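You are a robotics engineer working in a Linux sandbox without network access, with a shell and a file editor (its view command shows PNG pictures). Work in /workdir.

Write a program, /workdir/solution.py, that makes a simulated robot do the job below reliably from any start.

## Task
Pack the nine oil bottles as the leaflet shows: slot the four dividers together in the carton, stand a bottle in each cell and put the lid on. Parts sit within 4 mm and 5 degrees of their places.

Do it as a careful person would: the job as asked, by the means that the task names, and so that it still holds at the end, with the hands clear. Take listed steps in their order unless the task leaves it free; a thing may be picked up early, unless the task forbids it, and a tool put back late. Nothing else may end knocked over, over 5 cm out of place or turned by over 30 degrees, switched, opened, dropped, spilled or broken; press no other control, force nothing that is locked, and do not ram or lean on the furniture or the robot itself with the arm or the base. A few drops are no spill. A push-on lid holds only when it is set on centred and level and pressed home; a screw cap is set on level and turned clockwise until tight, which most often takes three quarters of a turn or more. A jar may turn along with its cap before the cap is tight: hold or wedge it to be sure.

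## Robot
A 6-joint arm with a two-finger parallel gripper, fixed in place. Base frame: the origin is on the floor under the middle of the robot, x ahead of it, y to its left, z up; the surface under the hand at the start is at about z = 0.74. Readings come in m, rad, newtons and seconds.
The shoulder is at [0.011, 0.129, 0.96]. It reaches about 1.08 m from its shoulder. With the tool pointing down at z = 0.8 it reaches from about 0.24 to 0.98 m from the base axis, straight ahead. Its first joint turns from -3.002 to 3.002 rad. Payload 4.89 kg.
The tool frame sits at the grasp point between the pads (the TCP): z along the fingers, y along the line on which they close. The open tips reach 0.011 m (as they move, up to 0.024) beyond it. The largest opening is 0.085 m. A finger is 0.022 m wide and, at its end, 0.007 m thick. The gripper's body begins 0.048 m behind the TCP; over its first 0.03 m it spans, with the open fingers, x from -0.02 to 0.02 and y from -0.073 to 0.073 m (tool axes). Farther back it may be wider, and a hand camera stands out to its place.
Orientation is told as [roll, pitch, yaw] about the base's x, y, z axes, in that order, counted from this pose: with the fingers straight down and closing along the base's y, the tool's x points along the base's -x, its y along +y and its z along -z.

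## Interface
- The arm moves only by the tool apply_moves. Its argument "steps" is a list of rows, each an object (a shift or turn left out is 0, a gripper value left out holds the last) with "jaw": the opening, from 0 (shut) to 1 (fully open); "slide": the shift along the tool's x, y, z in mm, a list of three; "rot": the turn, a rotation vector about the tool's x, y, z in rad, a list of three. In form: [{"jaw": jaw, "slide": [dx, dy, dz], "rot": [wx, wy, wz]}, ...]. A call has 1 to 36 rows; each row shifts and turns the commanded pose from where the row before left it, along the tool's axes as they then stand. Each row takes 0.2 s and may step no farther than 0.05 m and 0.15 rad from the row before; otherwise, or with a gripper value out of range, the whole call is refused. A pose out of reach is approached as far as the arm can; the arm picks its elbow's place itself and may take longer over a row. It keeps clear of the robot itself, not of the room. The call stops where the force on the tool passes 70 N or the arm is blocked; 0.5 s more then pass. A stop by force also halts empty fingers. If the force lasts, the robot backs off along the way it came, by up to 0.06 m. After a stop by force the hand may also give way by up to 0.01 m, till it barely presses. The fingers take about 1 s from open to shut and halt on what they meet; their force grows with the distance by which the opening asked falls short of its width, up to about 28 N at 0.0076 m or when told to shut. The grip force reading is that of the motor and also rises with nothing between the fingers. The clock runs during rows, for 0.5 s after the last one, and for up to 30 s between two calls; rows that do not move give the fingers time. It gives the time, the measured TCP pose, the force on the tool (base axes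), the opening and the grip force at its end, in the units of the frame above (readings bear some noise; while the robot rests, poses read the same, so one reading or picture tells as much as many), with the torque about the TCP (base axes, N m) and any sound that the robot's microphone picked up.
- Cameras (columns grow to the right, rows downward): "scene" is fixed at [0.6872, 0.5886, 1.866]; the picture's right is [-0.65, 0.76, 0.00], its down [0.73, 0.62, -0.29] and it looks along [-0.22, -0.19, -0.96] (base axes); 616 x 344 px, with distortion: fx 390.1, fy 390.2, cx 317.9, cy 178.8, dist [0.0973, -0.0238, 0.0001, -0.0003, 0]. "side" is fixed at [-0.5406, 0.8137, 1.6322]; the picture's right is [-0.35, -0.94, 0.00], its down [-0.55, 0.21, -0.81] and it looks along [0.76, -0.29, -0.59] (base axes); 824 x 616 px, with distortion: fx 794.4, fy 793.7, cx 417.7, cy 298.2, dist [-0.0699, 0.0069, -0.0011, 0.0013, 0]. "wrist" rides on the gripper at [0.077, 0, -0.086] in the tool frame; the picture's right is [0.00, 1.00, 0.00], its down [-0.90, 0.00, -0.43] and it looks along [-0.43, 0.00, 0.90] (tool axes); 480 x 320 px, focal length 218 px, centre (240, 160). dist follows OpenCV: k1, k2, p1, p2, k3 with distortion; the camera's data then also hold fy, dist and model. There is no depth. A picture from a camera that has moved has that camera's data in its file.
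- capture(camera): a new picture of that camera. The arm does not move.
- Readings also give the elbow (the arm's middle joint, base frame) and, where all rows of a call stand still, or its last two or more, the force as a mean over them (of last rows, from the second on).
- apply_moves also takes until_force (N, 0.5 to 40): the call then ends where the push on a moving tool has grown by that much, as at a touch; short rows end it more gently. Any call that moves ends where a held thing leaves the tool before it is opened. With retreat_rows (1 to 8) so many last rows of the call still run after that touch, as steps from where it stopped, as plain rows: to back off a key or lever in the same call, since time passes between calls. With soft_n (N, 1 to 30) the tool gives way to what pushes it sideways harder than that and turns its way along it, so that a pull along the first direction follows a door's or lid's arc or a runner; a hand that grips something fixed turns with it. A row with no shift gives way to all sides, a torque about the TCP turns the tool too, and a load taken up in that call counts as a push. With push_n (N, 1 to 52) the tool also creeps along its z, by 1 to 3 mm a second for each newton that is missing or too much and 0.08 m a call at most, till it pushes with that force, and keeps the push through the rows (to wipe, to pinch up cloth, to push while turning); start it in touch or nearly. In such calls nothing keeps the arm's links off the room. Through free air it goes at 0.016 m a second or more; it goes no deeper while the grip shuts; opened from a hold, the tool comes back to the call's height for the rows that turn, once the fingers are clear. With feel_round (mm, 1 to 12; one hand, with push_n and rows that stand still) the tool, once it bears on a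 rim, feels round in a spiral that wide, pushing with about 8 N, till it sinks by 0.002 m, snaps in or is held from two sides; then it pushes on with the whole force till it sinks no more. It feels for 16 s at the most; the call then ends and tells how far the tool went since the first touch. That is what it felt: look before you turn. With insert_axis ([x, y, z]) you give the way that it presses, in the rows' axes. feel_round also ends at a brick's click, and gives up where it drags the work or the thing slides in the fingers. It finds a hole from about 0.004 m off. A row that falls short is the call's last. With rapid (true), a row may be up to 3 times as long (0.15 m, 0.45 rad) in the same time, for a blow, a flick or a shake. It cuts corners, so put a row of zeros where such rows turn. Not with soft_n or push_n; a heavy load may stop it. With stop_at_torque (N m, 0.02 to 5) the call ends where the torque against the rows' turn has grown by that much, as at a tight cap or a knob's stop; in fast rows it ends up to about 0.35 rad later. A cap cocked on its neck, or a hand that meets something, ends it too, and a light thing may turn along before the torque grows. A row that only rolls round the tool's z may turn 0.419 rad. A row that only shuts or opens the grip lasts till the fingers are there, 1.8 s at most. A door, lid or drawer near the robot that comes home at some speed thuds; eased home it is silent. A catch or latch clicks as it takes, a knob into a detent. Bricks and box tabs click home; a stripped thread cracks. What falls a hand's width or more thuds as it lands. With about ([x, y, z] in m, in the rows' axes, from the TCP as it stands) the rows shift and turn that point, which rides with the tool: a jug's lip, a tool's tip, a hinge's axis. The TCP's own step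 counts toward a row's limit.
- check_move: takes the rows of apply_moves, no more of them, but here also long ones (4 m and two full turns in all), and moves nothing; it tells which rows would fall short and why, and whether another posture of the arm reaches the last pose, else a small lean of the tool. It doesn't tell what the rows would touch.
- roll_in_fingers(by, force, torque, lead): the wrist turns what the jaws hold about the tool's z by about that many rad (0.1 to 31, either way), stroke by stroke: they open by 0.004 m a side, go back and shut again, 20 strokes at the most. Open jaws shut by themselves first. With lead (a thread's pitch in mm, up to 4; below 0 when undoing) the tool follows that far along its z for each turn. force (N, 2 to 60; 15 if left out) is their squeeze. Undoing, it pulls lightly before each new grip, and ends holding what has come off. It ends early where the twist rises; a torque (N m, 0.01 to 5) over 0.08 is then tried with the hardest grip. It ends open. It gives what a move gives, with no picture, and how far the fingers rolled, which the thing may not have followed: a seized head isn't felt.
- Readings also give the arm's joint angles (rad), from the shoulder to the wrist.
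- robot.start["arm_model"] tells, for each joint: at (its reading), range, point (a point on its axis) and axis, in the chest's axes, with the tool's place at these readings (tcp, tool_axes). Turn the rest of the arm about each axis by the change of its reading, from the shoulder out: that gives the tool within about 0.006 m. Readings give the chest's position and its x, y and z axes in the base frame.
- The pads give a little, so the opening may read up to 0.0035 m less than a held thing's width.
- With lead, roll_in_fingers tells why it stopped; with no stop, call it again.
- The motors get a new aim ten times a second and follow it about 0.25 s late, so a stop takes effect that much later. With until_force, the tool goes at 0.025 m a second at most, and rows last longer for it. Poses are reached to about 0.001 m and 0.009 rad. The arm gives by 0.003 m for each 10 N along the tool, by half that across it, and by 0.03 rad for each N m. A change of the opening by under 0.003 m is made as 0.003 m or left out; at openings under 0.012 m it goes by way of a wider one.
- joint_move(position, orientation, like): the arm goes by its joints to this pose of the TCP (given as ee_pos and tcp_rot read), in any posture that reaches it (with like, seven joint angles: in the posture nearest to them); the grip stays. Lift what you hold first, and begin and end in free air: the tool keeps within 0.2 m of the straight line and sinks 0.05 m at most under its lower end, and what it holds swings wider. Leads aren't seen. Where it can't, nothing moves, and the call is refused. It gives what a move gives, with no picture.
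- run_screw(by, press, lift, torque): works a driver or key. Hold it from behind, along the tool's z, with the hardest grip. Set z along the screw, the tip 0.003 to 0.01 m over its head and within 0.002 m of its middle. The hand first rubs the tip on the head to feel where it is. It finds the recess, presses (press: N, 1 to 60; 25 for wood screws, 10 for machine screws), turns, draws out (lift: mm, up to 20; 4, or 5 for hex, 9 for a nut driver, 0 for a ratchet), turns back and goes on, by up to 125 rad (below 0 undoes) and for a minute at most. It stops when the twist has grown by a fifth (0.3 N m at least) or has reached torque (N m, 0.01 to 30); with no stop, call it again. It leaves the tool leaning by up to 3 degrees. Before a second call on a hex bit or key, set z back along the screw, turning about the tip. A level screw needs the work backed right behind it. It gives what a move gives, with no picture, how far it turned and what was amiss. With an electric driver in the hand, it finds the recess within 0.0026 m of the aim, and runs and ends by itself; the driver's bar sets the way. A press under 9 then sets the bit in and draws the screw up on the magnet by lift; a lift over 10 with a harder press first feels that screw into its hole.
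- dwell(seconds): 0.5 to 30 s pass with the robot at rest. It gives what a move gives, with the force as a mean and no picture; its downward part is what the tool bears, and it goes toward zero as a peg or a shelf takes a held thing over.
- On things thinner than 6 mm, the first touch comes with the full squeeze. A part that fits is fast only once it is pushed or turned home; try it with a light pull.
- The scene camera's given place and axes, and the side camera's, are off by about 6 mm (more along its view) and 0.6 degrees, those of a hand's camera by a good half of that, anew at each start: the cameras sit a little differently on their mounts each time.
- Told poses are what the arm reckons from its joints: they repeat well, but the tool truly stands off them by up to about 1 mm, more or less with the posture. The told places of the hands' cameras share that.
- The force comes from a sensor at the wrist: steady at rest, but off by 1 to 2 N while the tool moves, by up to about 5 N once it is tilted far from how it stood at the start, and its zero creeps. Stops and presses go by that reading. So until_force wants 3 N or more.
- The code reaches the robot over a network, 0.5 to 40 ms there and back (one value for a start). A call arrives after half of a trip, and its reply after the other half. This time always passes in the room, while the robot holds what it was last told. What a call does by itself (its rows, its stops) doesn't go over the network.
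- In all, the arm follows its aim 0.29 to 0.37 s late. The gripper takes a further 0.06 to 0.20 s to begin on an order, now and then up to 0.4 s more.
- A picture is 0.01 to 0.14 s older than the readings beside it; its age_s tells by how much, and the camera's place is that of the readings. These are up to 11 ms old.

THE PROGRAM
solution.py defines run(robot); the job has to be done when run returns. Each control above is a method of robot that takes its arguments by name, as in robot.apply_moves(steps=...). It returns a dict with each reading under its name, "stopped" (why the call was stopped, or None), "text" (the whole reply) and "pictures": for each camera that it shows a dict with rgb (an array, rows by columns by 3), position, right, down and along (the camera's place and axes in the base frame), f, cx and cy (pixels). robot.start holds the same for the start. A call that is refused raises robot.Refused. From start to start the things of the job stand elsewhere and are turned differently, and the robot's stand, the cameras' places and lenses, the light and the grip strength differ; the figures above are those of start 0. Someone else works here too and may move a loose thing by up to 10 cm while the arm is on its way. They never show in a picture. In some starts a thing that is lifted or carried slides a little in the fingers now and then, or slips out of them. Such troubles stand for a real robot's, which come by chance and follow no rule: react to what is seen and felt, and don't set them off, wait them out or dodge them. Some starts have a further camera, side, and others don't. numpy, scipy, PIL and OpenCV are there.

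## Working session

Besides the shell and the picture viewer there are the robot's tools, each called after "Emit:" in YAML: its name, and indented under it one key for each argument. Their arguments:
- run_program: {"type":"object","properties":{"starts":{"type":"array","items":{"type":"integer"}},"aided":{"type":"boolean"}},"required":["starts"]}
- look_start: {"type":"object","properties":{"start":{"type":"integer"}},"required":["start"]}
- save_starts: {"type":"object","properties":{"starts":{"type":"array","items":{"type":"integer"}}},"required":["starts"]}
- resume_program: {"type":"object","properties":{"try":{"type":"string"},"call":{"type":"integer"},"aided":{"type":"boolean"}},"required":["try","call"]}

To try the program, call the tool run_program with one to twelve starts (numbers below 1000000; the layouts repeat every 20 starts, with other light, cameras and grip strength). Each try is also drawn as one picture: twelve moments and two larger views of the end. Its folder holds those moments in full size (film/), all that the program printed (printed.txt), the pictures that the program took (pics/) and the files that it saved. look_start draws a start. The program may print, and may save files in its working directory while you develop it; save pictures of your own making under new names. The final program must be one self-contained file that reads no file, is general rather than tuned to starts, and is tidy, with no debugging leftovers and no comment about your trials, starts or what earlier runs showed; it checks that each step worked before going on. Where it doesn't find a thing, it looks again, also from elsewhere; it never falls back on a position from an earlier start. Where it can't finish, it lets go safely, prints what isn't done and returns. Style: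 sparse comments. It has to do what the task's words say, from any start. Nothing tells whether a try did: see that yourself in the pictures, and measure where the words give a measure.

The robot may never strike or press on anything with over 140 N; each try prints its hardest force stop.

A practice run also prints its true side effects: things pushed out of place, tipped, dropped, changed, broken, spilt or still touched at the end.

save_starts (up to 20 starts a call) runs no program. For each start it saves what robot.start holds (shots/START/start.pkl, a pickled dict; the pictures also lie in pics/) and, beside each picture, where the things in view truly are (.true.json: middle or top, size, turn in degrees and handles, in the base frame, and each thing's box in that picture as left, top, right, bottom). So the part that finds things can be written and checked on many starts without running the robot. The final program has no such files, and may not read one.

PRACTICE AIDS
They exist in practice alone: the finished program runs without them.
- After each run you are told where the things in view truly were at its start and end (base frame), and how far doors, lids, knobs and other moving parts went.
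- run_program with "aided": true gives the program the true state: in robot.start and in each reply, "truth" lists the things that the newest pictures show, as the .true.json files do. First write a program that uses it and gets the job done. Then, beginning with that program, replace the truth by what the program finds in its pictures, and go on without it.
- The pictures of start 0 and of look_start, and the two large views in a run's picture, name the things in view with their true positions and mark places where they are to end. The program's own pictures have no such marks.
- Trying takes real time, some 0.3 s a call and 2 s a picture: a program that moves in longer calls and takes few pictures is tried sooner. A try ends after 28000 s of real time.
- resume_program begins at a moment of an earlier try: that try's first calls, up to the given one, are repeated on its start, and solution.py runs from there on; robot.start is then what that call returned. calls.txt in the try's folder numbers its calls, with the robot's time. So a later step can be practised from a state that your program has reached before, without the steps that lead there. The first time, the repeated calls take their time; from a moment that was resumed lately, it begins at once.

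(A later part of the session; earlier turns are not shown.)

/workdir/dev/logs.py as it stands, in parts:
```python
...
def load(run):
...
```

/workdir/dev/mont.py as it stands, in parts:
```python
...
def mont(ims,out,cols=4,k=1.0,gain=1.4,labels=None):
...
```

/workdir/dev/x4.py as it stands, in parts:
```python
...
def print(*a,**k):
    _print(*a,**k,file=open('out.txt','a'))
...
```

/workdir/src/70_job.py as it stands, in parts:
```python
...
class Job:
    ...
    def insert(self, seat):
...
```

Emit:
run_program:
  starts: [212,213,214,215,216,217,218,219,223,224,226,230]
  aided: false

```text
start 212: the program ran to its end; ended at 1071 s after 587 calls; force stops 0; side effects: none; picture: runs/030_start212/film.png
truly, at the start (base frame, m): bottle carton middle [0.724, 0.6, 0.776], turned -132.0 degrees; long divider middle [0.722, 0.176, 0.778], turned -41.0 degrees; cross divider middle [0.767, 0.227, 0.778], turned -41.0 degrees; long divider middle [0.744, 0.201, 0.778], turned -41.0 degrees; cross divider middle [0.789, 0.253, 0.778], turned -41.0 degrees; oil bottle middle [0.608, 0.329, 0.794], turned -82.0 degrees; oil bottle middle [0.547, 0.602, 0.794], turned -45.0 degrees; oil bottle middle [0.325, 0.888, 0.794], turned 180.0 degrees; oil bottle middle [0.374, 0.658, 0.794], turned -176.0 degrees; oil bottle middle [0.383, 0.802, 0.794], turned -161.0 degrees; oil bottle middle [0.468, 0.58, 0.794], turned 86.0 degrees; oil bottle middle [0.681, 0.426, 0.794], turned -108.0 degrees; oil bottle middle [0.292, 0.721, 0.794], turned -22.0 degrees; oil bottle middle [0.593, 0.804, 0.794], turned 7.0 degrees; carton lid middle [0.897, 0.389, 0.789], turned 74.0 degrees
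truly, at the end (base frame, m): bottle carton middle [0.723, 0.601, 0.776], turned -124.0 degrees; long divider middle [0.701, 0.617, 0.776], turned -124.0 degrees; cross divider middle [0.739, 0.623, 0.776], turned 146.0 degrees; long divider middle [0.746, 0.586, 0.776], turned -124.0 degrees; cross divider middle [0.708, 0.578, 0.776], turned 146.0 degrees; oil bottle middle [0.646, 0.586, 0.798], turned -111.0 degrees; oil bottle middle [0.754, 0.646, 0.798], turned -96.0 degrees; oil bottle middle [0.768, 0.569, 0.798], turned 145.0 degrees; oil bottle middle [0.709, 0.676, 0.798], turned 123.0 degrees; oil bottle middle [0.737, 0.525, 0.798], turned 166.0 degrees; oil bottle middle [0.677, 0.631, 0.798], turned 34.0 degrees; oil bottle middle [0.693, 0.555, 0.798], turned -145.0 degrees; oil bottle middle [0.723, 0.602, 0.798], turned -94.0 degrees; oil bottle middle [0.799, 0.614, 0.798], turned -10.0 degrees; carton lid middle [0.724, 0.601, 0.835], turned 56.0 degrees; leaflet middle [0.904, 0.734, 0.873], turned -43.0 degrees
Setback: the cross divider slipped out of the fingers.
Setback: no cross divider was found.
Setback: no cross divider was found.
Setback: no cross divider was found.
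Done: the dividers and the nine bottles are in the carton, and the lid is on.

start 213: the program ran to its end; ended at 720 s after 439 calls; force stops 0; side effects: none; picture: runs/030_start213/film.png
truly, at the start (base frame, m): bottle carton middle [0.674, 0.476, 0.776], turned -53.0 degrees; long divider middle [0.686, 0.178, 0.778], turned -39.0 degrees; cross divider middle [0.729, 0.23, 0.778], turned -39.0 degrees; long divider middle [0.708, 0.204, 0.778], turned -39.0 degrees; cross divider middle [0.751, 0.257, 0.778], turned -39.0 degrees; oil bottle middle [0.478, 0.425, 0.794], turned -131.0 degrees; oil bottle middle [0.273, 0.729, 0.794], turned 127.0 degrees; oil bottle middle [0.337, 0.681, 0.794], turned 111.0 degrees; oil bottle middle [0.546, 0.312, 0.794], turned 107.0 degrees; oil bottle middle [0.476, 0.671, 0.794], turned 54.0 degrees; oil bottle middle [0.495, 0.749, 0.794], turned -40.0 degrees; oil bottle middle [0.475, 0.554, 0.794], turned 131.0 degrees; oil bottle middle [0.37, 0.489, 0.794], turned 74.0 degrees; oil bottle middle [0.597, 0.634, 0.794], turned -82.0 degrees; carton lid middle [0.973, 0.325, 0.789], turned -44.0 degrees; divider stand middle [0.719, 0.217, 0.752], turned -39.0 degrees
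truly, at the end (base frame, m): bottle carton middle [0.675, 0.478, 0.776], turned -54.0 degrees; long divider middle [0.653, 0.462, 0.776], turned 126.0 degrees; cross divider middle [0.659, 0.5, 0.776], turned 36.0 degrees; long divider middle [0.697, 0.495, 0.776], turned 126.0 degrees; cross divider middle [0.691, 0.457, 0.776], turned -144.0 degrees; oil bottle middle [0.599, 0.49, 0.798], turned -134.0 degrees; oil bottle middle [0.644, 0.522, 0.798], turned 95.0 degrees; oil bottle middle [0.677, 0.477, 0.798], turned 110.0 degrees; oil bottle middle [0.662, 0.401, 0.798], turned 151.0 degrees; oil bottle middle [0.753, 0.466, 0.798], turned 73.0 degrees; oil bottle middle [0.688, 0.554, 0.798], turned -59.0 degrees; oil bottle middle [0.709, 0.434, 0.798], turned 155.0 degrees; oil bottle middle [0.631, 0.446, 0.798], turned 83.0 degrees; oil bottle middle [0.72, 0.51, 0.798], turned -66.0 degrees; carton lid middle [0.675, 0.478, 0.835], turned -54.0 degrees; divider stand middle [0.717, 0.216, 0.752], turned -40.0 degrees
Done: the dividers and the nine bottles are in the carton, and the lid is on.

start 214: the program ran to its end; ended at 884 s after 458 calls; force stops 0; side effects: none; picture: runs/030_start214/film.png
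truly, at the start (base frame, m): bottle carton middle [0.699, 0.504, 0.776], turned 148.0 degrees; long divider middle [0.741, 0.177, 0.778], turned -57.0 degrees; cross divider middle [0.798, 0.213, 0.778], turned -57.0 degrees; long divider middle [0.77, 0.195, 0.778], turned -57.0 degrees; cross divider middle [0.827, 0.232, 0.778], turned -57.0 degrees; oil bottle middle [0.54, 0.594, 0.794], turned 41.0 degrees; oil bottle middle [0.397, 0.546, 0.794], turned -69.0 degrees; oil bottle middle [0.607, 0.772, 0.794], turned -176.0 degrees; oil bottle middle [0.582, 0.348, 0.794], turned -134.0 degrees; oil bottle middle [0.446, 0.614, 0.794], turned 47.0 degrees; oil bottle middle [0.399, 0.711, 0.794], turned -33.0 degrees; oil bottle middle [0.65, 0.689, 0.794], turned -8.0 degrees; oil bottle middle [0.602, 0.628, 0.794], turned 52.0 degrees; oil bottle middle [0.498, 0.692, 0.794], turned 138.0 degrees; carton lid middle [0.931, 0.364, 0.789], turned 138.0 degrees; divider stand middle [0.784, 0.204, 0.752], turned -57.0 degrees
truly, at the end (base frame, m): bottle carton middle [0.698, 0.505, 0.776], turned 147.0 degrees; long divider middle [0.683, 0.483, 0.776], turned 147.0 degrees; cross divider middle [0.675, 0.521, 0.776], turned -123.0 degrees; long divider middle [0.713, 0.529, 0.776], turned 147.0 degrees; cross divider middle [0.721, 0.491, 0.776], turned -123.0 degrees; oil bottle middle [0.652, 0.536, 0.798], turned -11.0 degrees; oil bottle middle [0.669, 0.46, 0.798], turned -119.0 degrees; oil bottle middle [0.774, 0.521, 0.798], turned 165.0 degrees; oil bottle middle [0.622, 0.489, 0.798], turned -156.0 degrees; oil bottle middle [0.715, 0.429, 0.798], turned 22.0 degrees; oil bottle middle [0.699, 0.505, 0.798], turned -87.0 degrees; oil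 bottle middle [0.727, 0.552, 0.798], turned -46.0 degrees; oil bottle middle [0.682, 0.582, 0.798], turned 4.0 degrees; oil bottle middle [0.744, 0.475, 0.798], turned 111.0 degrees; carton lid middle [0.698, 0.505, 0.835], turned 147.0 degrees; divider stand middle [0.784, 0.204, 0.752], turned -58.0 degrees
Done: the dividers and the nine bottles are in the carton, and the lid is on.

start 215: the program ran to its end; ended at 822 s after 450 calls; force stops 0; side effects: none; picture: runs/030_start215/film.png
truly, at the start (base frame, m): bottle carton middle [0.626, 0.429, 0.776], turned -44.0 degrees; long divider middle [0.731, 0.104, 0.778], turned -50.0 degrees; cross divider middle [0.784, 0.147, 0.778], turned -50.0 degrees; long divider middle [0.758, 0.126, 0.778], turned -50.0 degrees; cross divider middle [0.81, 0.169, 0.778], turned -50.0 degrees; oil bottle middle [0.563, 0.585, 0.794], turned -100.0 degrees; oil bottle middle [0.381, 0.519, 0.794], turned 3.0 degrees; oil bottle middle [0.407, 0.642, 0.794], turned 37.0 degrees; oil bottle middle [0.316, 0.632, 0.794], turned -149.0 degrees; oil bottle middle [0.593, 0.787, 0.794], turned 152.0 degrees; oil bottle middle [0.483, 0.543, 0.794], turned 12.0 degrees; oil bottle middle [0.591, 0.258, 0.794], turned -178.0 degrees; oil bottle middle [0.442, 0.464, 0.794], turned 177.0 degrees; oil bottle middle [0.806, 0.441, 0.794], turned 161.0 degrees; carton lid middle [1.035, 0.303, 0.789], turned -38.0 degrees
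truly, at the end (base frame, m): bottle carton middle [0.626, 0.429, 0.776], turned -44.0 degrees; long divider middle [0.607, 0.409, 0.776], turned 136.0 degrees; cross divider middle [0.607, 0.448, 0.776], turned 46.0 degrees; long divider middle [0.645, 0.449, 0.776], turned 136.0 degrees; cross divider middle [0.646, 0.411, 0.776], turned -133.0 degrees; oil bottle middle [0.626, 0.507, 0.798], turned -63.0 degrees; oil bottle middle [0.627, 0.351, 0.798], turned -23.0 degrees; oil bottle middle [0.666, 0.39, 0.798], turned 8.0 degrees; oil bottle middle [0.586, 0.468, 0.798], turned -132.0 degrees; oil bottle middle [0.703, 0.43, 0.798], turned 131.0 degrees; oil bottle middle [0.624, 0.429, 0.798], turned -46.0 degrees; oil bottle middle [0.549, 0.428, 0.798], turned -120.0 degrees; oil bottle middle [0.588, 0.388, 0.798], turned 120.0 degrees; oil bottle middle [0.665, 0.468, 0.798], turned 125.0 degrees; carton lid middle [0.627, 0.429, 0.835], turned 136.0 degrees; divider stand middle [0.771, 0.137, 0.752], turned -50.0 degrees
Done: the dividers and the nine bottles are in the carton, and the lid is on.

start 216: the program ran to its end; ended at 736 s after 444 calls; force stops 0; side effects: none; picture: runs/030_start216/film.png
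truly, at the start (base frame, m): bottle carton middle [0.604, 0.398, 0.776], turned -49.0 degrees; long divider middle [0.624, 0.151, 0.778], turned -58.0 degrees; cross divider middle [0.681, 0.188, 0.778], turned -58.0 degrees; long divider middle [0.653, 0.17, 0.778], turned -58.0 degrees; cross divider middle [0.71, 0.206, 0.778], turned -58.0 degrees; oil bottle middle [0.392, 0.351, 0.794], turned 85.0 degrees; oil bottle middle [0.183, 0.606, 0.794], turned -143.0 degrees; oil bottle middle [0.386, 0.592, 0.794], turned 11.0 degrees; oil bottle middle [0.506, 0.798, 0.794], turned -80.0 degrees; oil bottle middle [0.484, 0.702, 0.794], turned 56.0 degrees; oil bottle middle [0.316, 0.449, 0.794], turned -18.0 degrees; oil bottle middle [0.2, 0.716, 0.794], turned 123.0 degrees; oil bottle middle [0.485, 0.488, 0.794], turned -124.0 degrees; oil bottle middle [0.53, 0.552, 0.794], turned 109.0 degrees; carton lid middle [0.924, 0.312, 0.789], turned -1.0 degrees; divider stand middle [0.667, 0.179, 0.752], turned -58.0 degrees
truly, at the end (base frame, m): bottle carton middle [0.601, 0.4, 0.776], turned -50.0 degrees; long divider middle [0.58, 0.382, 0.776], turned 130.0 degrees; cross divider middle [0.583, 0.421, 0.776], turned -140.0 degrees; long divider middle [0.622, 0.418, 0.776], turned 130.0 degrees; cross divider middle [0.619, 0.38, 0.776], turned -140.0 degrees; oil bottle middle [0.523, 0.407, 0.798], turned 123.0 degrees; oil bottle middle [0.595, 0.322, 0.798], turned 170.0 degrees; oil bottle middle [0.602, 0.399, 0.798], turned 29.0 degrees; oil bottle middle [0.678, 0.393, 0.798], turned -108.0 degrees; oil bottle middle [0.643, 0.435, 0.798], turned 77.0 degrees; oil bottle middle [0.56, 0.364, 0.798], turned 1.0 degrees; oil bottle middle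 [0.608, 0.478, 0.798], turned 128.0 degrees; oil bottle middle [0.564, 0.442, 0.798], turned -89.0 degrees; oil bottle middle [0.638, 0.357, 0.798], turned 91.0 degrees; carton lid middle [0.6, 0.4, 0.835], turned -50.0 degrees; divider stand middle [0.667, 0.179, 0.752], turned -58.0 degrees
Done: the dividers and the nine bottles are in the carton, and the lid is on.

start 217: the program ran to its end; ended at 913 s after 460 calls; force stops 0; side effects: none; picture: runs/030_start217/film.png
truly, at the start (base frame, m): bottle carton middle [0.679, 0.458, 0.776], turned -125.0 degrees; long divider middle [0.809, 0.096, 0.778], turned -45.0 degrees; cross divider middle [0.857, 0.144, 0.778], turned -45.0 degrees; long divider middle [0.833, 0.12, 0.778], turned -45.0 degrees; cross divider middle [0.881, 0.168, 0.778], turned -45.0 degrees; oil bottle middle [0.672, 0.263, 0.794], turned 47.0 degrees; oil bottle middle [0.404, 0.439, 0.794], turned -56.0 degrees; oil bottle middle [0.341, 0.665, 0.794], turned 152.0 degrees; oil bottle middle [0.569, 0.272, 0.794], turned -102.0 degrees; oil bottle middle [0.508, 0.365, 0.794], turned -50.0 degrees; oil bottle middle [0.504, 0.491, 0.794], turned 17.0 degrees; oil bottle middle [0.421, 0.701, 0.794], turned -61.0 degrees; oil bottle middle [0.424, 0.576, 0.794], turned 17.0 degrees; oil bottle middle [0.51, 0.74, 0.794], turned -170.0 degrees; carton lid middle [0.97, 0.446, 0.789], turned 136.0 degrees
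truly, at the end (base frame, m): bottle carton middle [0.68, 0.462, 0.776], turned -125.0 degrees; long divider middle [0.658, 0.478, 0.776], turned 55.0 degrees; cross divider middle [0.697, 0.484, 0.776], turned 145.0 degrees; long divider middle [0.704, 0.447, 0.776], turned 55.0 degrees; cross divider middle [0.665, 0.439, 0.776], turned 145.0 degrees; oil bottle middle [0.68, 0.462, 0.798], turned 31.0 degrees; oil bottle middle [0.604, 0.449, 0.798], turned -112.0 degrees; oil bottle middle [0.693, 0.386, 0.798], turned 117.0 degrees; oil bottle middle [0.637, 0.493, 0.798], turned -133.0 degrees; oil bottle middle [0.666, 0.539, 0.798], turned -89.0 degrees; oil bottle middle [0.648, 0.416, 0.798], turned -24.0 degrees; oil bottle middle [0.726, 0.43, 0.798], turned -91.0 degrees; oil bottle middle [0.712, 0.509, 0.798], turned -31.0 degrees; oil bottle middle [0.758, 0.476, 0.798], turned 165.0 degrees; carton lid middle [0.682, 0.461, 0.835], turned -125.0 degrees; leaflet middle [0.764, 0.731, 0.873], turned -47.0 degrees
Done: the dividers and the nine bottles are in the carton, and the lid is on.

start 218: the program ran to its end; ended at 796 s after 481 calls; force stops 0; side effects: none; picture: runs/030_start218/film.png
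truly, at the start (base frame, m): bottle carton middle [0.713, 0.537, 0.776], turned -45.0 degrees; long divider middle [0.826, 0.066, 0.778], turned -51.0 degrees; cross divider middle [0.879, 0.108, 0.778], turned -51.0 degrees; long divider middle [0.853, 0.087, 0.778], turned -51.0 degrees; cross divider middle [0.906, 0.13, 0.778], turned -51.0 degrees; oil bottle middle [0.758, 0.233, 0.794], turned -102.0 degrees; oil bottle middle [0.498, 0.44, 0.794], turned -151.0 degrees; oil bottle middle [0.368, 0.525, 0.794], turned -177.0 degrees; oil bottle middle [0.521, 0.616, 0.794], turned 46.0 degrees; oil bottle middle [0.355, 0.657, 0.794], turned 136.0 degrees; oil bottle middle [0.681, 0.317, 0.794], turned 54.0 degrees; oil bottle middle [0.478, 0.555, 0.794], turned -24.0 degrees; oil bottle middle [0.498, 0.692, 0.794], turned 114.0 degrees; oil bottle middle [0.703, 0.718, 0.794], turned 133.0 degrees; carton lid middle [1.005, 0.245, 0.789], turned 38.0 degrees
truly, at the end (base frame, m): bottle carton middle [0.712, 0.537, 0.776], turned -45.0 degrees; long divider middle [0.693, 0.518, 0.776], turned 135.0 degrees; cross divider middle [0.694, 0.557, 0.776], turned 45.0 degrees; long divider middle [0.732, 0.557, 0.776], turned 135.0 degrees; cross divider middle [0.732, 0.519, 0.776], turned -135.0 degrees; oil bottle middle [0.751, 0.498, 0.798], turned -85.0 degrees; oil bottle middle [0.674, 0.499, 0.798], turned -115.0 degrees; oil bottle middle [0.634, 0.537, 0.798], turned -150.0 degrees; oil bottle middle [0.713, 0.615, 0.798], turned 79.0 degrees; oil bottle middle [0.713, 0.537, 0.798], turned 152.0 degrees; oil bottle middle [0.675, 0.576, 0.798], turned 114.0 degrees; oil bottle middle [0.712, 0.459, 0.798], turned -42.0 degrees; oil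 bottle middle [0.751, 0.576, 0.798], turned 139.0 degrees; oil bottle middle [0.791, 0.536, 0.798], turned 122.0 degrees; carton lid middle [0.711, 0.538, 0.835], turned -45.0 degrees; leaflet middle [0.996, 0.639, 0.873], turned -47.0 degrees
Setback: the lid slipped out of the fingers.
Done: the dividers and the nine bottles are in the carton, and the lid is on.

start 219: the program ran to its end; ended at 769 s after 457 calls; force stops 0; side effects: none; picture: runs/030_start219/film.png
truly, at the start (base frame, m): bottle carton middle [0.808, 0.503, 0.776], turned -70.0 degrees; long divider middle [0.837, 0.136, 0.778], turned -42.0 degrees; cross divider middle [0.882, 0.187, 0.778], turned -42.0 degrees; long divider middle [0.859, 0.161, 0.778], turned -42.0 degrees; cross divider middle [0.904, 0.212, 0.778], turned -42.0 degrees; oil bottle middle [0.567, 0.538, 0.794], turned -87.0 degrees; oil bottle middle [0.478, 0.572, 0.794], turned -87.0 degrees; oil bottle middle [0.614, 0.796, 0.794], turned -20.0 degrees; oil bottle middle [0.592, 0.708, 0.794], turned -15.0 degrees; oil bottle middle [0.611, 0.438, 0.794], turned -107.0 degrees; oil bottle middle [0.753, 0.693, 0.794], turned 109.0 degrees; oil bottle middle [0.639, 0.335, 0.794], turned 111.0 degrees; oil bottle middle [0.382, 0.666, 0.794], turned -100.0 degrees; oil bottle middle [0.641, 0.624, 0.794], turned 12.0 degrees; carton lid middle [1.016, 0.324, 0.789], turned -40.0 degrees
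truly, at the end (base frame, m): bottle carton middle [0.801, 0.501, 0.776], turned -70.0 degrees; long divider middle [0.775, 0.492, 0.776], turned -70.0 degrees; cross divider middle [0.792, 0.527, 0.776], turned -160.0 degrees; long divider middle [0.827, 0.511, 0.776], turned -70.0 degrees; cross divider middle [0.81, 0.476, 0.776], turned 20.0 degrees; oil bottle middle [0.822, 0.449, 0.798], turned -76.0 degrees; oil bottle middle [0.73, 0.535, 0.798], turned -102.0 degrees; oil bottle middle [0.834, 0.571, 0.798], turned -39.0 degrees; oil bottle middle [0.872, 0.469, 0.798], turned -10.0 degrees; oil bottle middle [0.75, 0.482, 0.798], turned -96.0 degrees; oil bottle middle [0.853, 0.522, 0.798], turned 126.0 degrees; oil bottle middle [0.77, 0.431, 0.798], turned 140.0 degrees; oil bottle middle [0.802, 0.502, 0.798], turned -116.0 degrees; oil bottle middle [0.782, 0.552, 0.798], turned 2.0 degrees; carton lid middle [0.8, 0.501, 0.835], turned -70.0 degrees; leaflet middle [1.012, 0.707, 0.873], turned -43.0 degrees
Done: the dividers and the nine bottles are in the carton, and the lid is on.

start 223: the program ran to its end; ended at 1152 s after 684 calls; force stops 0; side effects: oil bottle5 broken; picture: runs/030_start223/film.png
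truly, at the start (base frame, m): bottle carton middle [0.776, 0.552, 0.776], turned 136.0 degrees; long divider middle [0.657, 0.244, 0.778], turned -42.0 degrees; cross divider middle [0.702, 0.295, 0.778], turned -42.0 degrees; long divider middle [0.679, 0.27, 0.778], turned -42.0 degrees; cross divider middle [0.725, 0.32, 0.778], turned -42.0 degrees; oil bottle middle [0.543, 0.661, 0.794], turned 18.0 degrees; oil bottle middle [0.271, 0.719, 0.794], turned -14.0 degrees; oil bottle middle [0.531, 0.467, 0.794], turned 37.0 degrees; oil bottle middle [0.667, 0.47, 0.794], turned 130.0 degrees; oil bottle middle [0.589, 0.541, 0.794], turned -81.0 degrees; oil bottle middle [0.331, 0.588, 0.794], turned 123.0 degrees; oil bottle middle [0.648, 0.706, 0.794], turned -141.0 degrees; oil bottle middle [0.536, 0.921, 0.794], turned 31.0 degrees; oil bottle middle [0.425, 0.788, 0.794], turned -6.0 degrees; carton lid middle [0.917, 0.31, 0.789], turned 137.0 degrees
truly, at the end (base frame, m): bottle carton middle [0.765, 0.542, 0.776], turned 136.0 degrees; long divider middle [0.746, 0.522, 0.776], turned -44.0 degrees; cross divider middle [0.745, 0.561, 0.776], turned -134.0 degrees; long divider middle [0.784, 0.563, 0.776], turned -44.0 degrees; cross divider middle [0.785, 0.524, 0.776], turned -133.0 degrees; oil bottle middle [0.764, 0.62, 0.798], turned 48.0 degrees; oil bottle middle [0.726, 0.581, 0.798], turned -4.0 degrees; oil bottle middle [0.727, 0.502, 0.798], turned -15.0 degrees; oil bottle middle [0.804, 0.505, 0.798], turned 126.0 degrees; oil bottle middle [0.765, 0.543, 0.798], turned -132.0 degrees; oil bottle middle [-5.195, -15.985, -60.044], turned -174.0 degrees; oil bottle middle [0.843, 0.544, 0.798], turned -156.0 degrees; oil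 bottle middle [0.768, 0.465, 0.798], turned -1.0 degrees; oil bottle middle [0.802, 0.582, 0.798], turned -76.0 degrees; carton lid middle [0.917, 0.31, 0.789], turned 137.0 degrees; leaflet middle [0.891, 0.749, 0.873], turned -49.0 degrees
Setback: the bottle slipped out of the fingers.
Setback: no fallen bottle was found.
Setback: no fallen bottle was found.
Setback: no fallen bottle was found.
Setback: no fallen bottle was found.
Setback: no fallen bottle was found.
Setback: no fallen bottle was found.
Setback: no fallen bottle was found.
Stopped: no fallen bottle was found. Not packed: 1 x bottle, 1 x lid

start 224: the program ran to its end; ended at 884 s after 453 calls; force stops 0; side effects: none; picture: runs/030_start224/film.png
truly, at the start (base frame, m): bottle carton middle [0.765, 0.328, 0.776], turned -44.0 degrees; long divider middle [0.871, 0.02, 0.778], turned -16.0 degrees; cross divider middle [0.89, 0.085, 0.778], turned -16.0 degrees; long divider middle [0.88, 0.053, 0.778], turned -16.0 degrees; cross divider middle [0.899, 0.118, 0.778], turned -16.0 degrees; oil bottle middle [0.484, 0.432, 0.794], turned -3.0 degrees; oil bottle middle [0.653, 0.622, 0.794], turned -146.0 degrees; oil bottle middle [0.523, 0.52, 0.794], turned -119.0 degrees; oil bottle middle [0.861, 0.458, 0.794], turned 153.0 degrees; oil bottle middle [0.704, 0.46, 0.794], turned -139.0 degrees; oil bottle middle [0.571, 0.278, 0.794], turned -26.0 degrees; oil bottle middle [0.613, 0.547, 0.794], turned -92.0 degrees; oil bottle middle [0.769, 0.512, 0.794], turned 135.0 degrees; oil bottle middle [0.459, 0.593, 0.794], turned 140.0 degrees; carton lid middle [1.077, 0.249, 0.789], turned 73.0 degrees
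truly, at the end (base frame, m): bottle carton middle [0.762, 0.329, 0.776], turned -44.0 degrees; long divider middle [0.743, 0.31, 0.776], turned 136.0 degrees; cross divider middle [0.743, 0.349, 0.776], turned -135.0 degrees; long divider middle [0.781, 0.349, 0.776], turned 136.0 degrees; cross divider middle [0.782, 0.311, 0.776], turned -134.0 degrees; oil bottle middle [0.723, 0.289, 0.798], turned -54.0 degrees; oil bottle middle [0.761, 0.407, 0.798], turned 155.0 degrees; oil bottle middle [0.763, 0.252, 0.798], turned -147.0 degrees; oil bottle middle [0.84, 0.329, 0.798], turned 146.0 degrees; oil bottle middle [0.803, 0.291, 0.798], turned -153.0 degrees; oil bottle middle [0.683, 0.328, 0.798], turned -56.0 degrees; oil bottle middle [0.763, 0.329, 0.798], turned -141.0 degrees; oil bottle middle [0.8, 0.369, 0.798], turned 96.0 degrees; oil bottle middle [0.722, 0.366, 0.798], turned 86.0 degrees; carton lid middle [0.764, 0.33, 0.835], turned 135.0 degrees; divider stand middle [0.885, 0.069, 0.752], turned -16.0 degrees
Done: the dividers and the nine bottles are in the carton, and the lid is on.

start 226: the program ran to its end; ended at 813 s after 449 calls; force stops 0; side effects: none; picture: runs/030_start226/film.png
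truly, at the start (base frame, m): bottle carton middle [0.725, 0.295, 0.776], turned -145.0 degrees; long divider middle [0.745, 0.008, 0.778], turned -48.0 degrees; cross divider middle [0.796, 0.054, 0.778], turned -48.0 degrees; long divider middle [0.771, 0.031, 0.778], turned -48.0 degrees; cross divider middle [0.821, 0.077, 0.778], turned -48.0 degrees; oil bottle middle [0.445, 0.631, 0.794], turned 50.0 degrees; oil bottle middle [0.484, 0.303, 0.794], turned -148.0 degrees; oil bottle middle [0.437, 0.401, 0.794], turned 105.0 degrees; oil bottle middle [0.344, 0.438, 0.794], turned -159.0 degrees; oil bottle middle [0.479, 0.477, 0.794], turned -144.0 degrees; oil bottle middle [0.401, 0.517, 0.794], turned -117.0 degrees; oil bottle middle [0.591, 0.518, 0.794], turned 44.0 degrees; oil bottle middle [0.622, 0.577, 0.794], turned 135.0 degrees; oil bottle middle [0.523, 0.559, 0.794], turned 99.0 degrees; carton lid middle [1.047, 0.265, 0.789], turned -51.0 degrees; divider stand middle [0.783, 0.042, 0.752], turned -48.0 degrees
truly, at the end (base frame, m): bottle carton middle [0.726, 0.299, 0.776], turned -145.0 degrees; long divider middle [0.71, 0.322, 0.776], turned 35.0 degrees; cross divider middle [0.749, 0.315, 0.776], turned 125.0 degrees; long divider middle [0.742, 0.277, 0.776], turned 35.0 degrees; cross divider middle [0.704, 0.283, 0.776], turned 125.0 degrees; oil bottle middle [0.713, 0.222, 0.798], turned 10.0 degrees; oil bottle middle [0.649, 0.314, 0.798], turned -112.0 degrees; oil bottle middle [0.739, 0.375, 0.798], turned 130.0 degrees; oil bottle middle [0.694, 0.346, 0.798], turned -144.0 degrees; oil bottle middle [0.725, 0.299, 0.798], turned 148.0 degrees; oil bottle middle [0.681, 0.267, 0.798], turned 167.0 degrees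; oil bottle middle [0.758, 0.254, 0.798], turned 20.0 degrees; oil bottle middle [0.803, 0.286, 0.798], turned 111.0 degrees; oil bottle middle [0.771, 0.33, 0.798], turned 30.0 degrees; carton lid middle [0.725, 0.299, 0.835], turned 35.0 degrees; divider stand middle [0.783, 0.042, 0.752], turned -48.0 degrees
Done: the dividers and the nine bottles are in the carton, and the lid is on.

start 230: the program ran to its end; ended at 868 s after 457 calls; force stops 0; side effects: none; picture: runs/030_start230/film.png
truly, at the start (base frame, m): bottle carton middle [0.647, 0.407, 0.776], turned 69.0 degrees; long divider middle [0.669, 0.084, 0.778], turned -48.0 degrees; cross divider middle [0.72, 0.129, 0.778], turned -48.0 degrees; long divider middle [0.694, 0.106, 0.778], turned -48.0 degrees; cross divider middle [0.745, 0.151, 0.778], turned -48.0 degrees; oil bottle middle [0.439, 0.742, 0.794], turned 146.0 degrees; oil bottle middle [0.317, 0.781, 0.794], turned -49.0 degrees; oil bottle middle [0.369, 0.515, 0.794], turned 102.0 degrees; oil bottle middle [0.261, 0.553, 0.794], turned 63.0 degrees; oil bottle middle [0.467, 0.34, 0.794], turned -96.0 degrees; oil bottle middle [0.505, 0.623, 0.794], turned -82.0 degrees; oil bottle middle [0.581, 0.578, 0.794], turned -171.0 degrees; oil bottle middle [0.341, 0.662, 0.794], turned -20.0 degrees; oil bottle middle [0.414, 0.413, 0.794], turned 168.0 degrees; carton lid middle [0.94, 0.327, 0.789], turned 16.0 degrees; divider stand middle [0.707, 0.117, 0.752], turned -48.0 degrees
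truly, at the end (base frame, m): bottle carton middle [0.646, 0.411, 0.776], turned 68.0 degrees; long divider middle [0.621, 0.421, 0.776], turned 68.0 degrees; cross divider middle [0.657, 0.436, 0.776], turned 158.0 degrees; long divider middle [0.672, 0.401, 0.776], turned 68.0 degrees; cross divider middle [0.637, 0.385, 0.776], turned 159.0 degrees; oil bottle middle [0.717, 0.443, 0.798], turned 118.0 degrees; oil bottle middle [0.697, 0.391, 0.798], turned -89.0 degrees; oil bottle middle [0.626, 0.36, 0.798], turned 46.0 degrees; oil bottle middle [0.616, 0.484, 0.798], turned 5.0 degrees; oil bottle middle [0.575, 0.381, 0.798], turned -128.0 degrees; oil bottle middle [0.667, 0.464, 0.798], turned -127.0 degrees; oil bottle middle [0.677, 0.34, 0.798], turned 170.0 degrees; oil bottle middle [0.646, 0.411, 0.798], turned -81.0 degrees; oil bottle middle [0.596, 0.433, 0.798], turned 129.0 degrees; carton lid middle [0.646, 0.412, 0.835], turned 68.0 degrees; divider stand middle [0.709, 0.119, 0.752], turned -48.0 degrees
Done: the dividers and the nine bottles are in the carton, and the lid is on.
```

```bash
cd /workdir && cat dev/mont.py; python - <<'E'
import glob,json,os
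for s in (223,):
    fs=sorted(glob.glob(f'runs/030_start{s}/pics/*_wrist.json'))
    print(len(fs))
    print(' | '.join(os.path.basename(f)[:3]+' %.2f %.2f %.2f'%tuple(json.load(open(f))['position']) for f in fs[68:100]))
E
sed -n 405,445p runs/030_start223/calls.txt | awk '{printf "%s %s %s; ", $1,$2,substr($4,1,3)}'
```

```text
import cv2,sys,numpy as np
def mont(ims,out,cols=4,k=1.0,gain=1.4,labels=None):
    o=[]
    for i,im in enumerate(ims):
        im=np.clip(im.astype(float)*gain,0,255).astype(np.uint8)
        s=min(480*k/im.shape[1],320*k/im.shape[0])
        im=cv2.resize(im,None,fx=s,fy=s,interpolation=cv2.INTER_CUBIC if s>=1 else cv2.INTER_AREA)
        c=np.zeros((int(320*k),int(480*k),3),np.uint8);c[:im.shape[0],:im.shape[1]]=im[:c.shape[0],:c.shape[1]]
        if labels: cv2.putText(c,str(labels[i]),(4,16),0,0.5,(0,255,255),1)
        o.append(c)
    while len(o)%cols: o.append(o[0]*0)
    cv2.imwrite(out,np.vstack([np.hstack(o[i:i+cols]) for i in range(0,len(o),cols)]))
160
440 0.54 0.48 1.03 | 444 0.55 0.50 0.95 | 449 0.55 0.50 1.08 | 453 0.77 0.51 1.08 | 464 0.74 0.50 1.03 | 468 0.33 0.60 1.03 | 472 0.34 0.63 0.95 | 482 0.76 0.54 1.10 | 485 0.33 0.59 1.20 | 488 0.71 0.26 1.20 | 491 0.91 0.34 1.20 | 494 0.57 0.72 1.20 | 497 0.28 0.66 1.20 | 500 0.46 0.47 1.20 | 504 0.71 0.26 1.20 | 507 0.91 0.34 1.20 | 510 0.57 0.72 1.20 | 513 0.28 0.66 1.20 | 516 0.47 0.47 1.20 | 519 0.76 0.54 1.10 | 522 0.33 0.59 1.20 | 525 0.71 0.26 1.20 | 528 0.91 0.34 1.20 | 532 0.57 0.72 1.20 | 535 0.28 0.66 1.20 | 538 0.47 0.47 1.20 | 541 0.71 0.26 1.20 | 544 0.91 0.34 1.20 | 547 0.57 0.72 1.20 | 550 0.28 0.67 1.20 | 553 0.47 0.47 1.20 | 556 0.76 0.54 1.10
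405 712.4 app; 406 715.1 app; 407 717.3 app; 408 720.0 app; 409 722.0 app; 410 723.2 app; 411 724.3 app; 412 726.8 app; 413 727.6 app; 414 727.6 cap; 415 735.8 app; 416 742.2 app; 417 743.0 app; 418 743.1 cap; 419 744.0 app; 420 747.4 app; 421 748.3 app; 422 748.3 cap; 423 750.4 app; 424 751.5 app; 425 754.2 app; 426 755.6 app; 427 756.7 app; 428 757.5 app; 429 762.0 app; 430 762.8 app; 431 762.9 cap; 432 767.8 app; 433 768.7 app; 434 768.7 cap; 435 772.8 app; 436 773.6 app; 437 773.6 cap; 438 776.2 app; 439 777.0 app; 440 777.1 cap; 441 781.5 app; 442 782.3 app; 443 782.3 cap; 444 785.9 app; 445 786.8 app; 
```

```bash
cd /workdir && python - <<'E'
import sys,cv2; sys.path.insert(0,'dev')
from mont import mont
n=[468,472,482,485,497,500]
mont([cv2.imread(f'runs/030_start223/pics/{i}_wrist.png') for i in n],'v/a.png',cols=3,labels=n,gain=1.2)
E
sed -n 430,460p runs/030_start223/calls.txt | awk '{printf "%s %s %s; ", $1,$2,substr($4,1,3)}'; echo; sed -n 455,480p runs/030_start223/calls.txt | awk '{printf "%s %s %s; ", $1,$2,substr($4,1,3)}'; cat dev/tail.py
```

```text
430 762.8 app; 431 762.9 cap; 432 767.8 app; 433 768.7 app; 434 768.7 cap; 435 772.8 app; 436 773.6 app; 437 773.6 cap; 438 776.2 app; 439 777.0 app; 440 777.1 cap; 441 781.5 app; 442 782.3 app; 443 782.3 cap; 444 785.9 app; 445 786.8 app; 446 786.8 cap; 447 789.9 app; 448 790.8 app; 449 790.8 cap; 450 794.1 app; 451 795.0 app; 452 795.0 cap; 453 797.8 app; 454 798.6 app; 455 798.6 cap; 456 803.4 app; 457 804.2 app; 458 804.2 cap; 459 808.0 app; 460 808.9 app; 
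455 798.6 cap; 456 803.4 app; 457 804.2 app; 458 804.2 cap; 459 808.0 app; 460 808.9 app; 461 808.9 cap; 462 812.2 app; 463 813.1 app; 464 813.1 cap; 465 817.0 app; 466 817.9 app; 467 817.9 cap; 468 822.9 app; 469 823.7 app; 470 823.7 cap; 471 827.9 app; 472 828.7 app; 473 828.7 cap; 474 831.2 app; 475 832.1 app; 476 832.1 cap; 477 836.5 app; 478 837.4 app; 479 837.4 cap; 480 841.0 app; 
# ---- development harness
import pickle, time, traceback
np.set_printoptions(precision=1, suppress=True, linewidth=220)
LOG = []
OUT = open('out.txt', 'a', buffering=1)
def say(*a, end='\n'): print(*a, end=end, file=OUT)
class Spy:
    def __init__(s, robot): s.r = robot; s.start = robot.start; s.last = robot.start; s.Refused = robot.Refused; s.truth = robot.start.get('truth', []); s.n = 0
    def apply_moves(s, **k):
        s.n += 1; r = s.r.apply_moves(**k); s.last = {a: b for a, b in r.items() if a != 'pictures'}
        snd = [l for l in r['text'].split('\n') if 'sound' in l or 'heard' in l or 'reach' in l]
        if r['stopped'] and 'changed by as much' not in r['stopped'] or snd: say(f'  <call {s.n} STOP', r['stopped'], r['ee_pos'], r['grip_width'], snd, '>')
        return r
    def capture(s, camera):
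        s.n += 1; r = s.r.capture(camera=camera); s.truth = r.get('truth', [])
        tag = '/'.join(f.name for f in traceback.extract_stack() if f.name in ('calibrate survey note_stand find_carton approach pick hold_over square_up take_stock lid_is_on draw_carton_in stand_up'.split()))
        LOG.append((f'{SPY.step} {tag}', r, s.last, SPY.job.eyes.mount, s.n)); return r
NAMES = {'fallen bottle': 'oil bottle', 'bottle': 'oil bottle', 'lid': 'carton lid', 'carton': 'bottle carton'}
def err(kind, pose):
    ts = [t for t in SPY.truth if t['name'] == NAMES.get(kind.name, kind.name)]
    if not ts or pose is None: return ''
    c = apply(pose, [0, 0, .023 if kind is FALLEN_KIND else ts[0]['size'][2] / 2]); t = min(ts, key=lambda t: norm(c - t['centre']))
    return '%s' % np.round(pose[:3, :3].T @ (c - t['centre']) * 1000).astype(int) + (f't{t["tilt"]}' if t['tilt'] else '')
def hook(cls, name, after):
    f = getattr(cls, name)
    def g(s, *a, **k):
        try: r = f(s, *a, **k)
        except Failed as e:
            if name == 'advance': say('\n  FAILED', e, 'pic', len(LOG), 'call', SPY.n)
            raise
        after(s, r, *a, **k); return r
    setattr(cls, name, g)
_fit = fit
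SUP = []
def fit(*a, **k):
    r = _fit(*a, **k); SUP.append(r.support); return r
def conf(s, r, view, kind, pose, need=LIKELY, **k):
    if need != SURE and not any(f.name == 'take_stock' for f in traceback.extract_stack()): say(f'{kind.name[:2]}{max(SUP[-2:]):.2f}' + (err(kind, r) if r is not None else '!'), end=' ')
hook(Eyes, 'confirm', conf)
def inh(s, r, view, kind, held):
    d = '' if r is None else np.round((inv(held) @ r @ np.r_[inv(held)[:3, 3], 1] - np.r_[inv(held)[:3, 3], 1])[:3] * 1000).astype(int)
    say(f'H{max(SUP):.2f}' + ('!' if r is None else (f'd{d}' if abs(d).max() > 2 else '') + (f'a{np.degrees(lean(s.tool(view) @ r)):.0f}' if lean(s.tool(view) @ r) > .026 else '') + err(kind, s.tool(view) @ r)), end=' ')
_ih = Eyes.in_hand
def ih(s, *a): SUP.clear(); return _ih(s, *a)
Eyes.in_hand = ih
hook(Eyes, 'in_hand', inh)
hook(Eyes, 'stand', lambda s, r, *a: say(f'stand{r[0]:.2f}', end=' '))
hook(Eyes, 'calibrate', lambda s, r, *a: say(f'cal{SUP[-1]:.2f}', (inv(MOUNT) @ s.mount)[:3, 3] * 1000, rotvec(inv(MOUNT) @ s.mount) * 1000, '%.4f' % s.table, end=' '))
hook(Scene, 'survey', lambda s, r, w: say('survey', dict(Counter(p.kind.name[:2] for p in s.loose)), end=' '))
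hook(Job, 'check_hold', lambda s, r: s.part.kind in DIVIDER_KINDS and say('H' + err(s.part.kind, s.arm.pose @ s.held), end=' '))
hook(Job, 'choose', lambda s, r, *a: say(f'c{r[1].cost:.1f}/{np.degrees(lean(r[1].grasp @ DOWN)):.0f}', end=' '))
hook(Job, 'lower', lambda s, r, *a: say(f'dz{r * 1000:.1f}', end=' '))
hook(Job, 'pressed_home', lambda s, r, *a: say(f'press{r * 1000:.1f}', end=' '))
hook(Job, 'lid_is_on', lambda s, r: say(f'lid{SUP[-1]:.2f}', r, end=' '))
hook(Job, 'take_stock', lambda s, r: say('\nstock', len(s.scene.packed), end=' '))
hook(Job, 'advance', lambda *a: None)
_su = Job.stand_up
def su(s): SPY.step = 'up'; say(f'\nup@{len(LOG)}/{SPY.n}', end=' '); return _su(s)
Job.stand_up = su
_pack = Job.pack
def pack(s, step):
    SPY.step = f'{step.kind.name[:2]}{len(s.scene.packed)}'; say(f'\n{SPY.step}@{len(LOG)}/{SPY.n}', end=' '); return _pack(s, step)
Job.pack = pack
_init = Job.__init__
def init(s, robot): SPY.job = s; _init(s, robot)
Job.__init__ = init
_run = run
def run(robot):
    global SPY
    SPY = Spy(robot); SPY.step = 'start'
    try: _run(SPY)
    finally:
        say('\nend', SPY.last['time'], 'cpu %.0f' % time.process_time()); pickle.dump((robot.start, LOG), open('log.pkl', 'wb'))
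```

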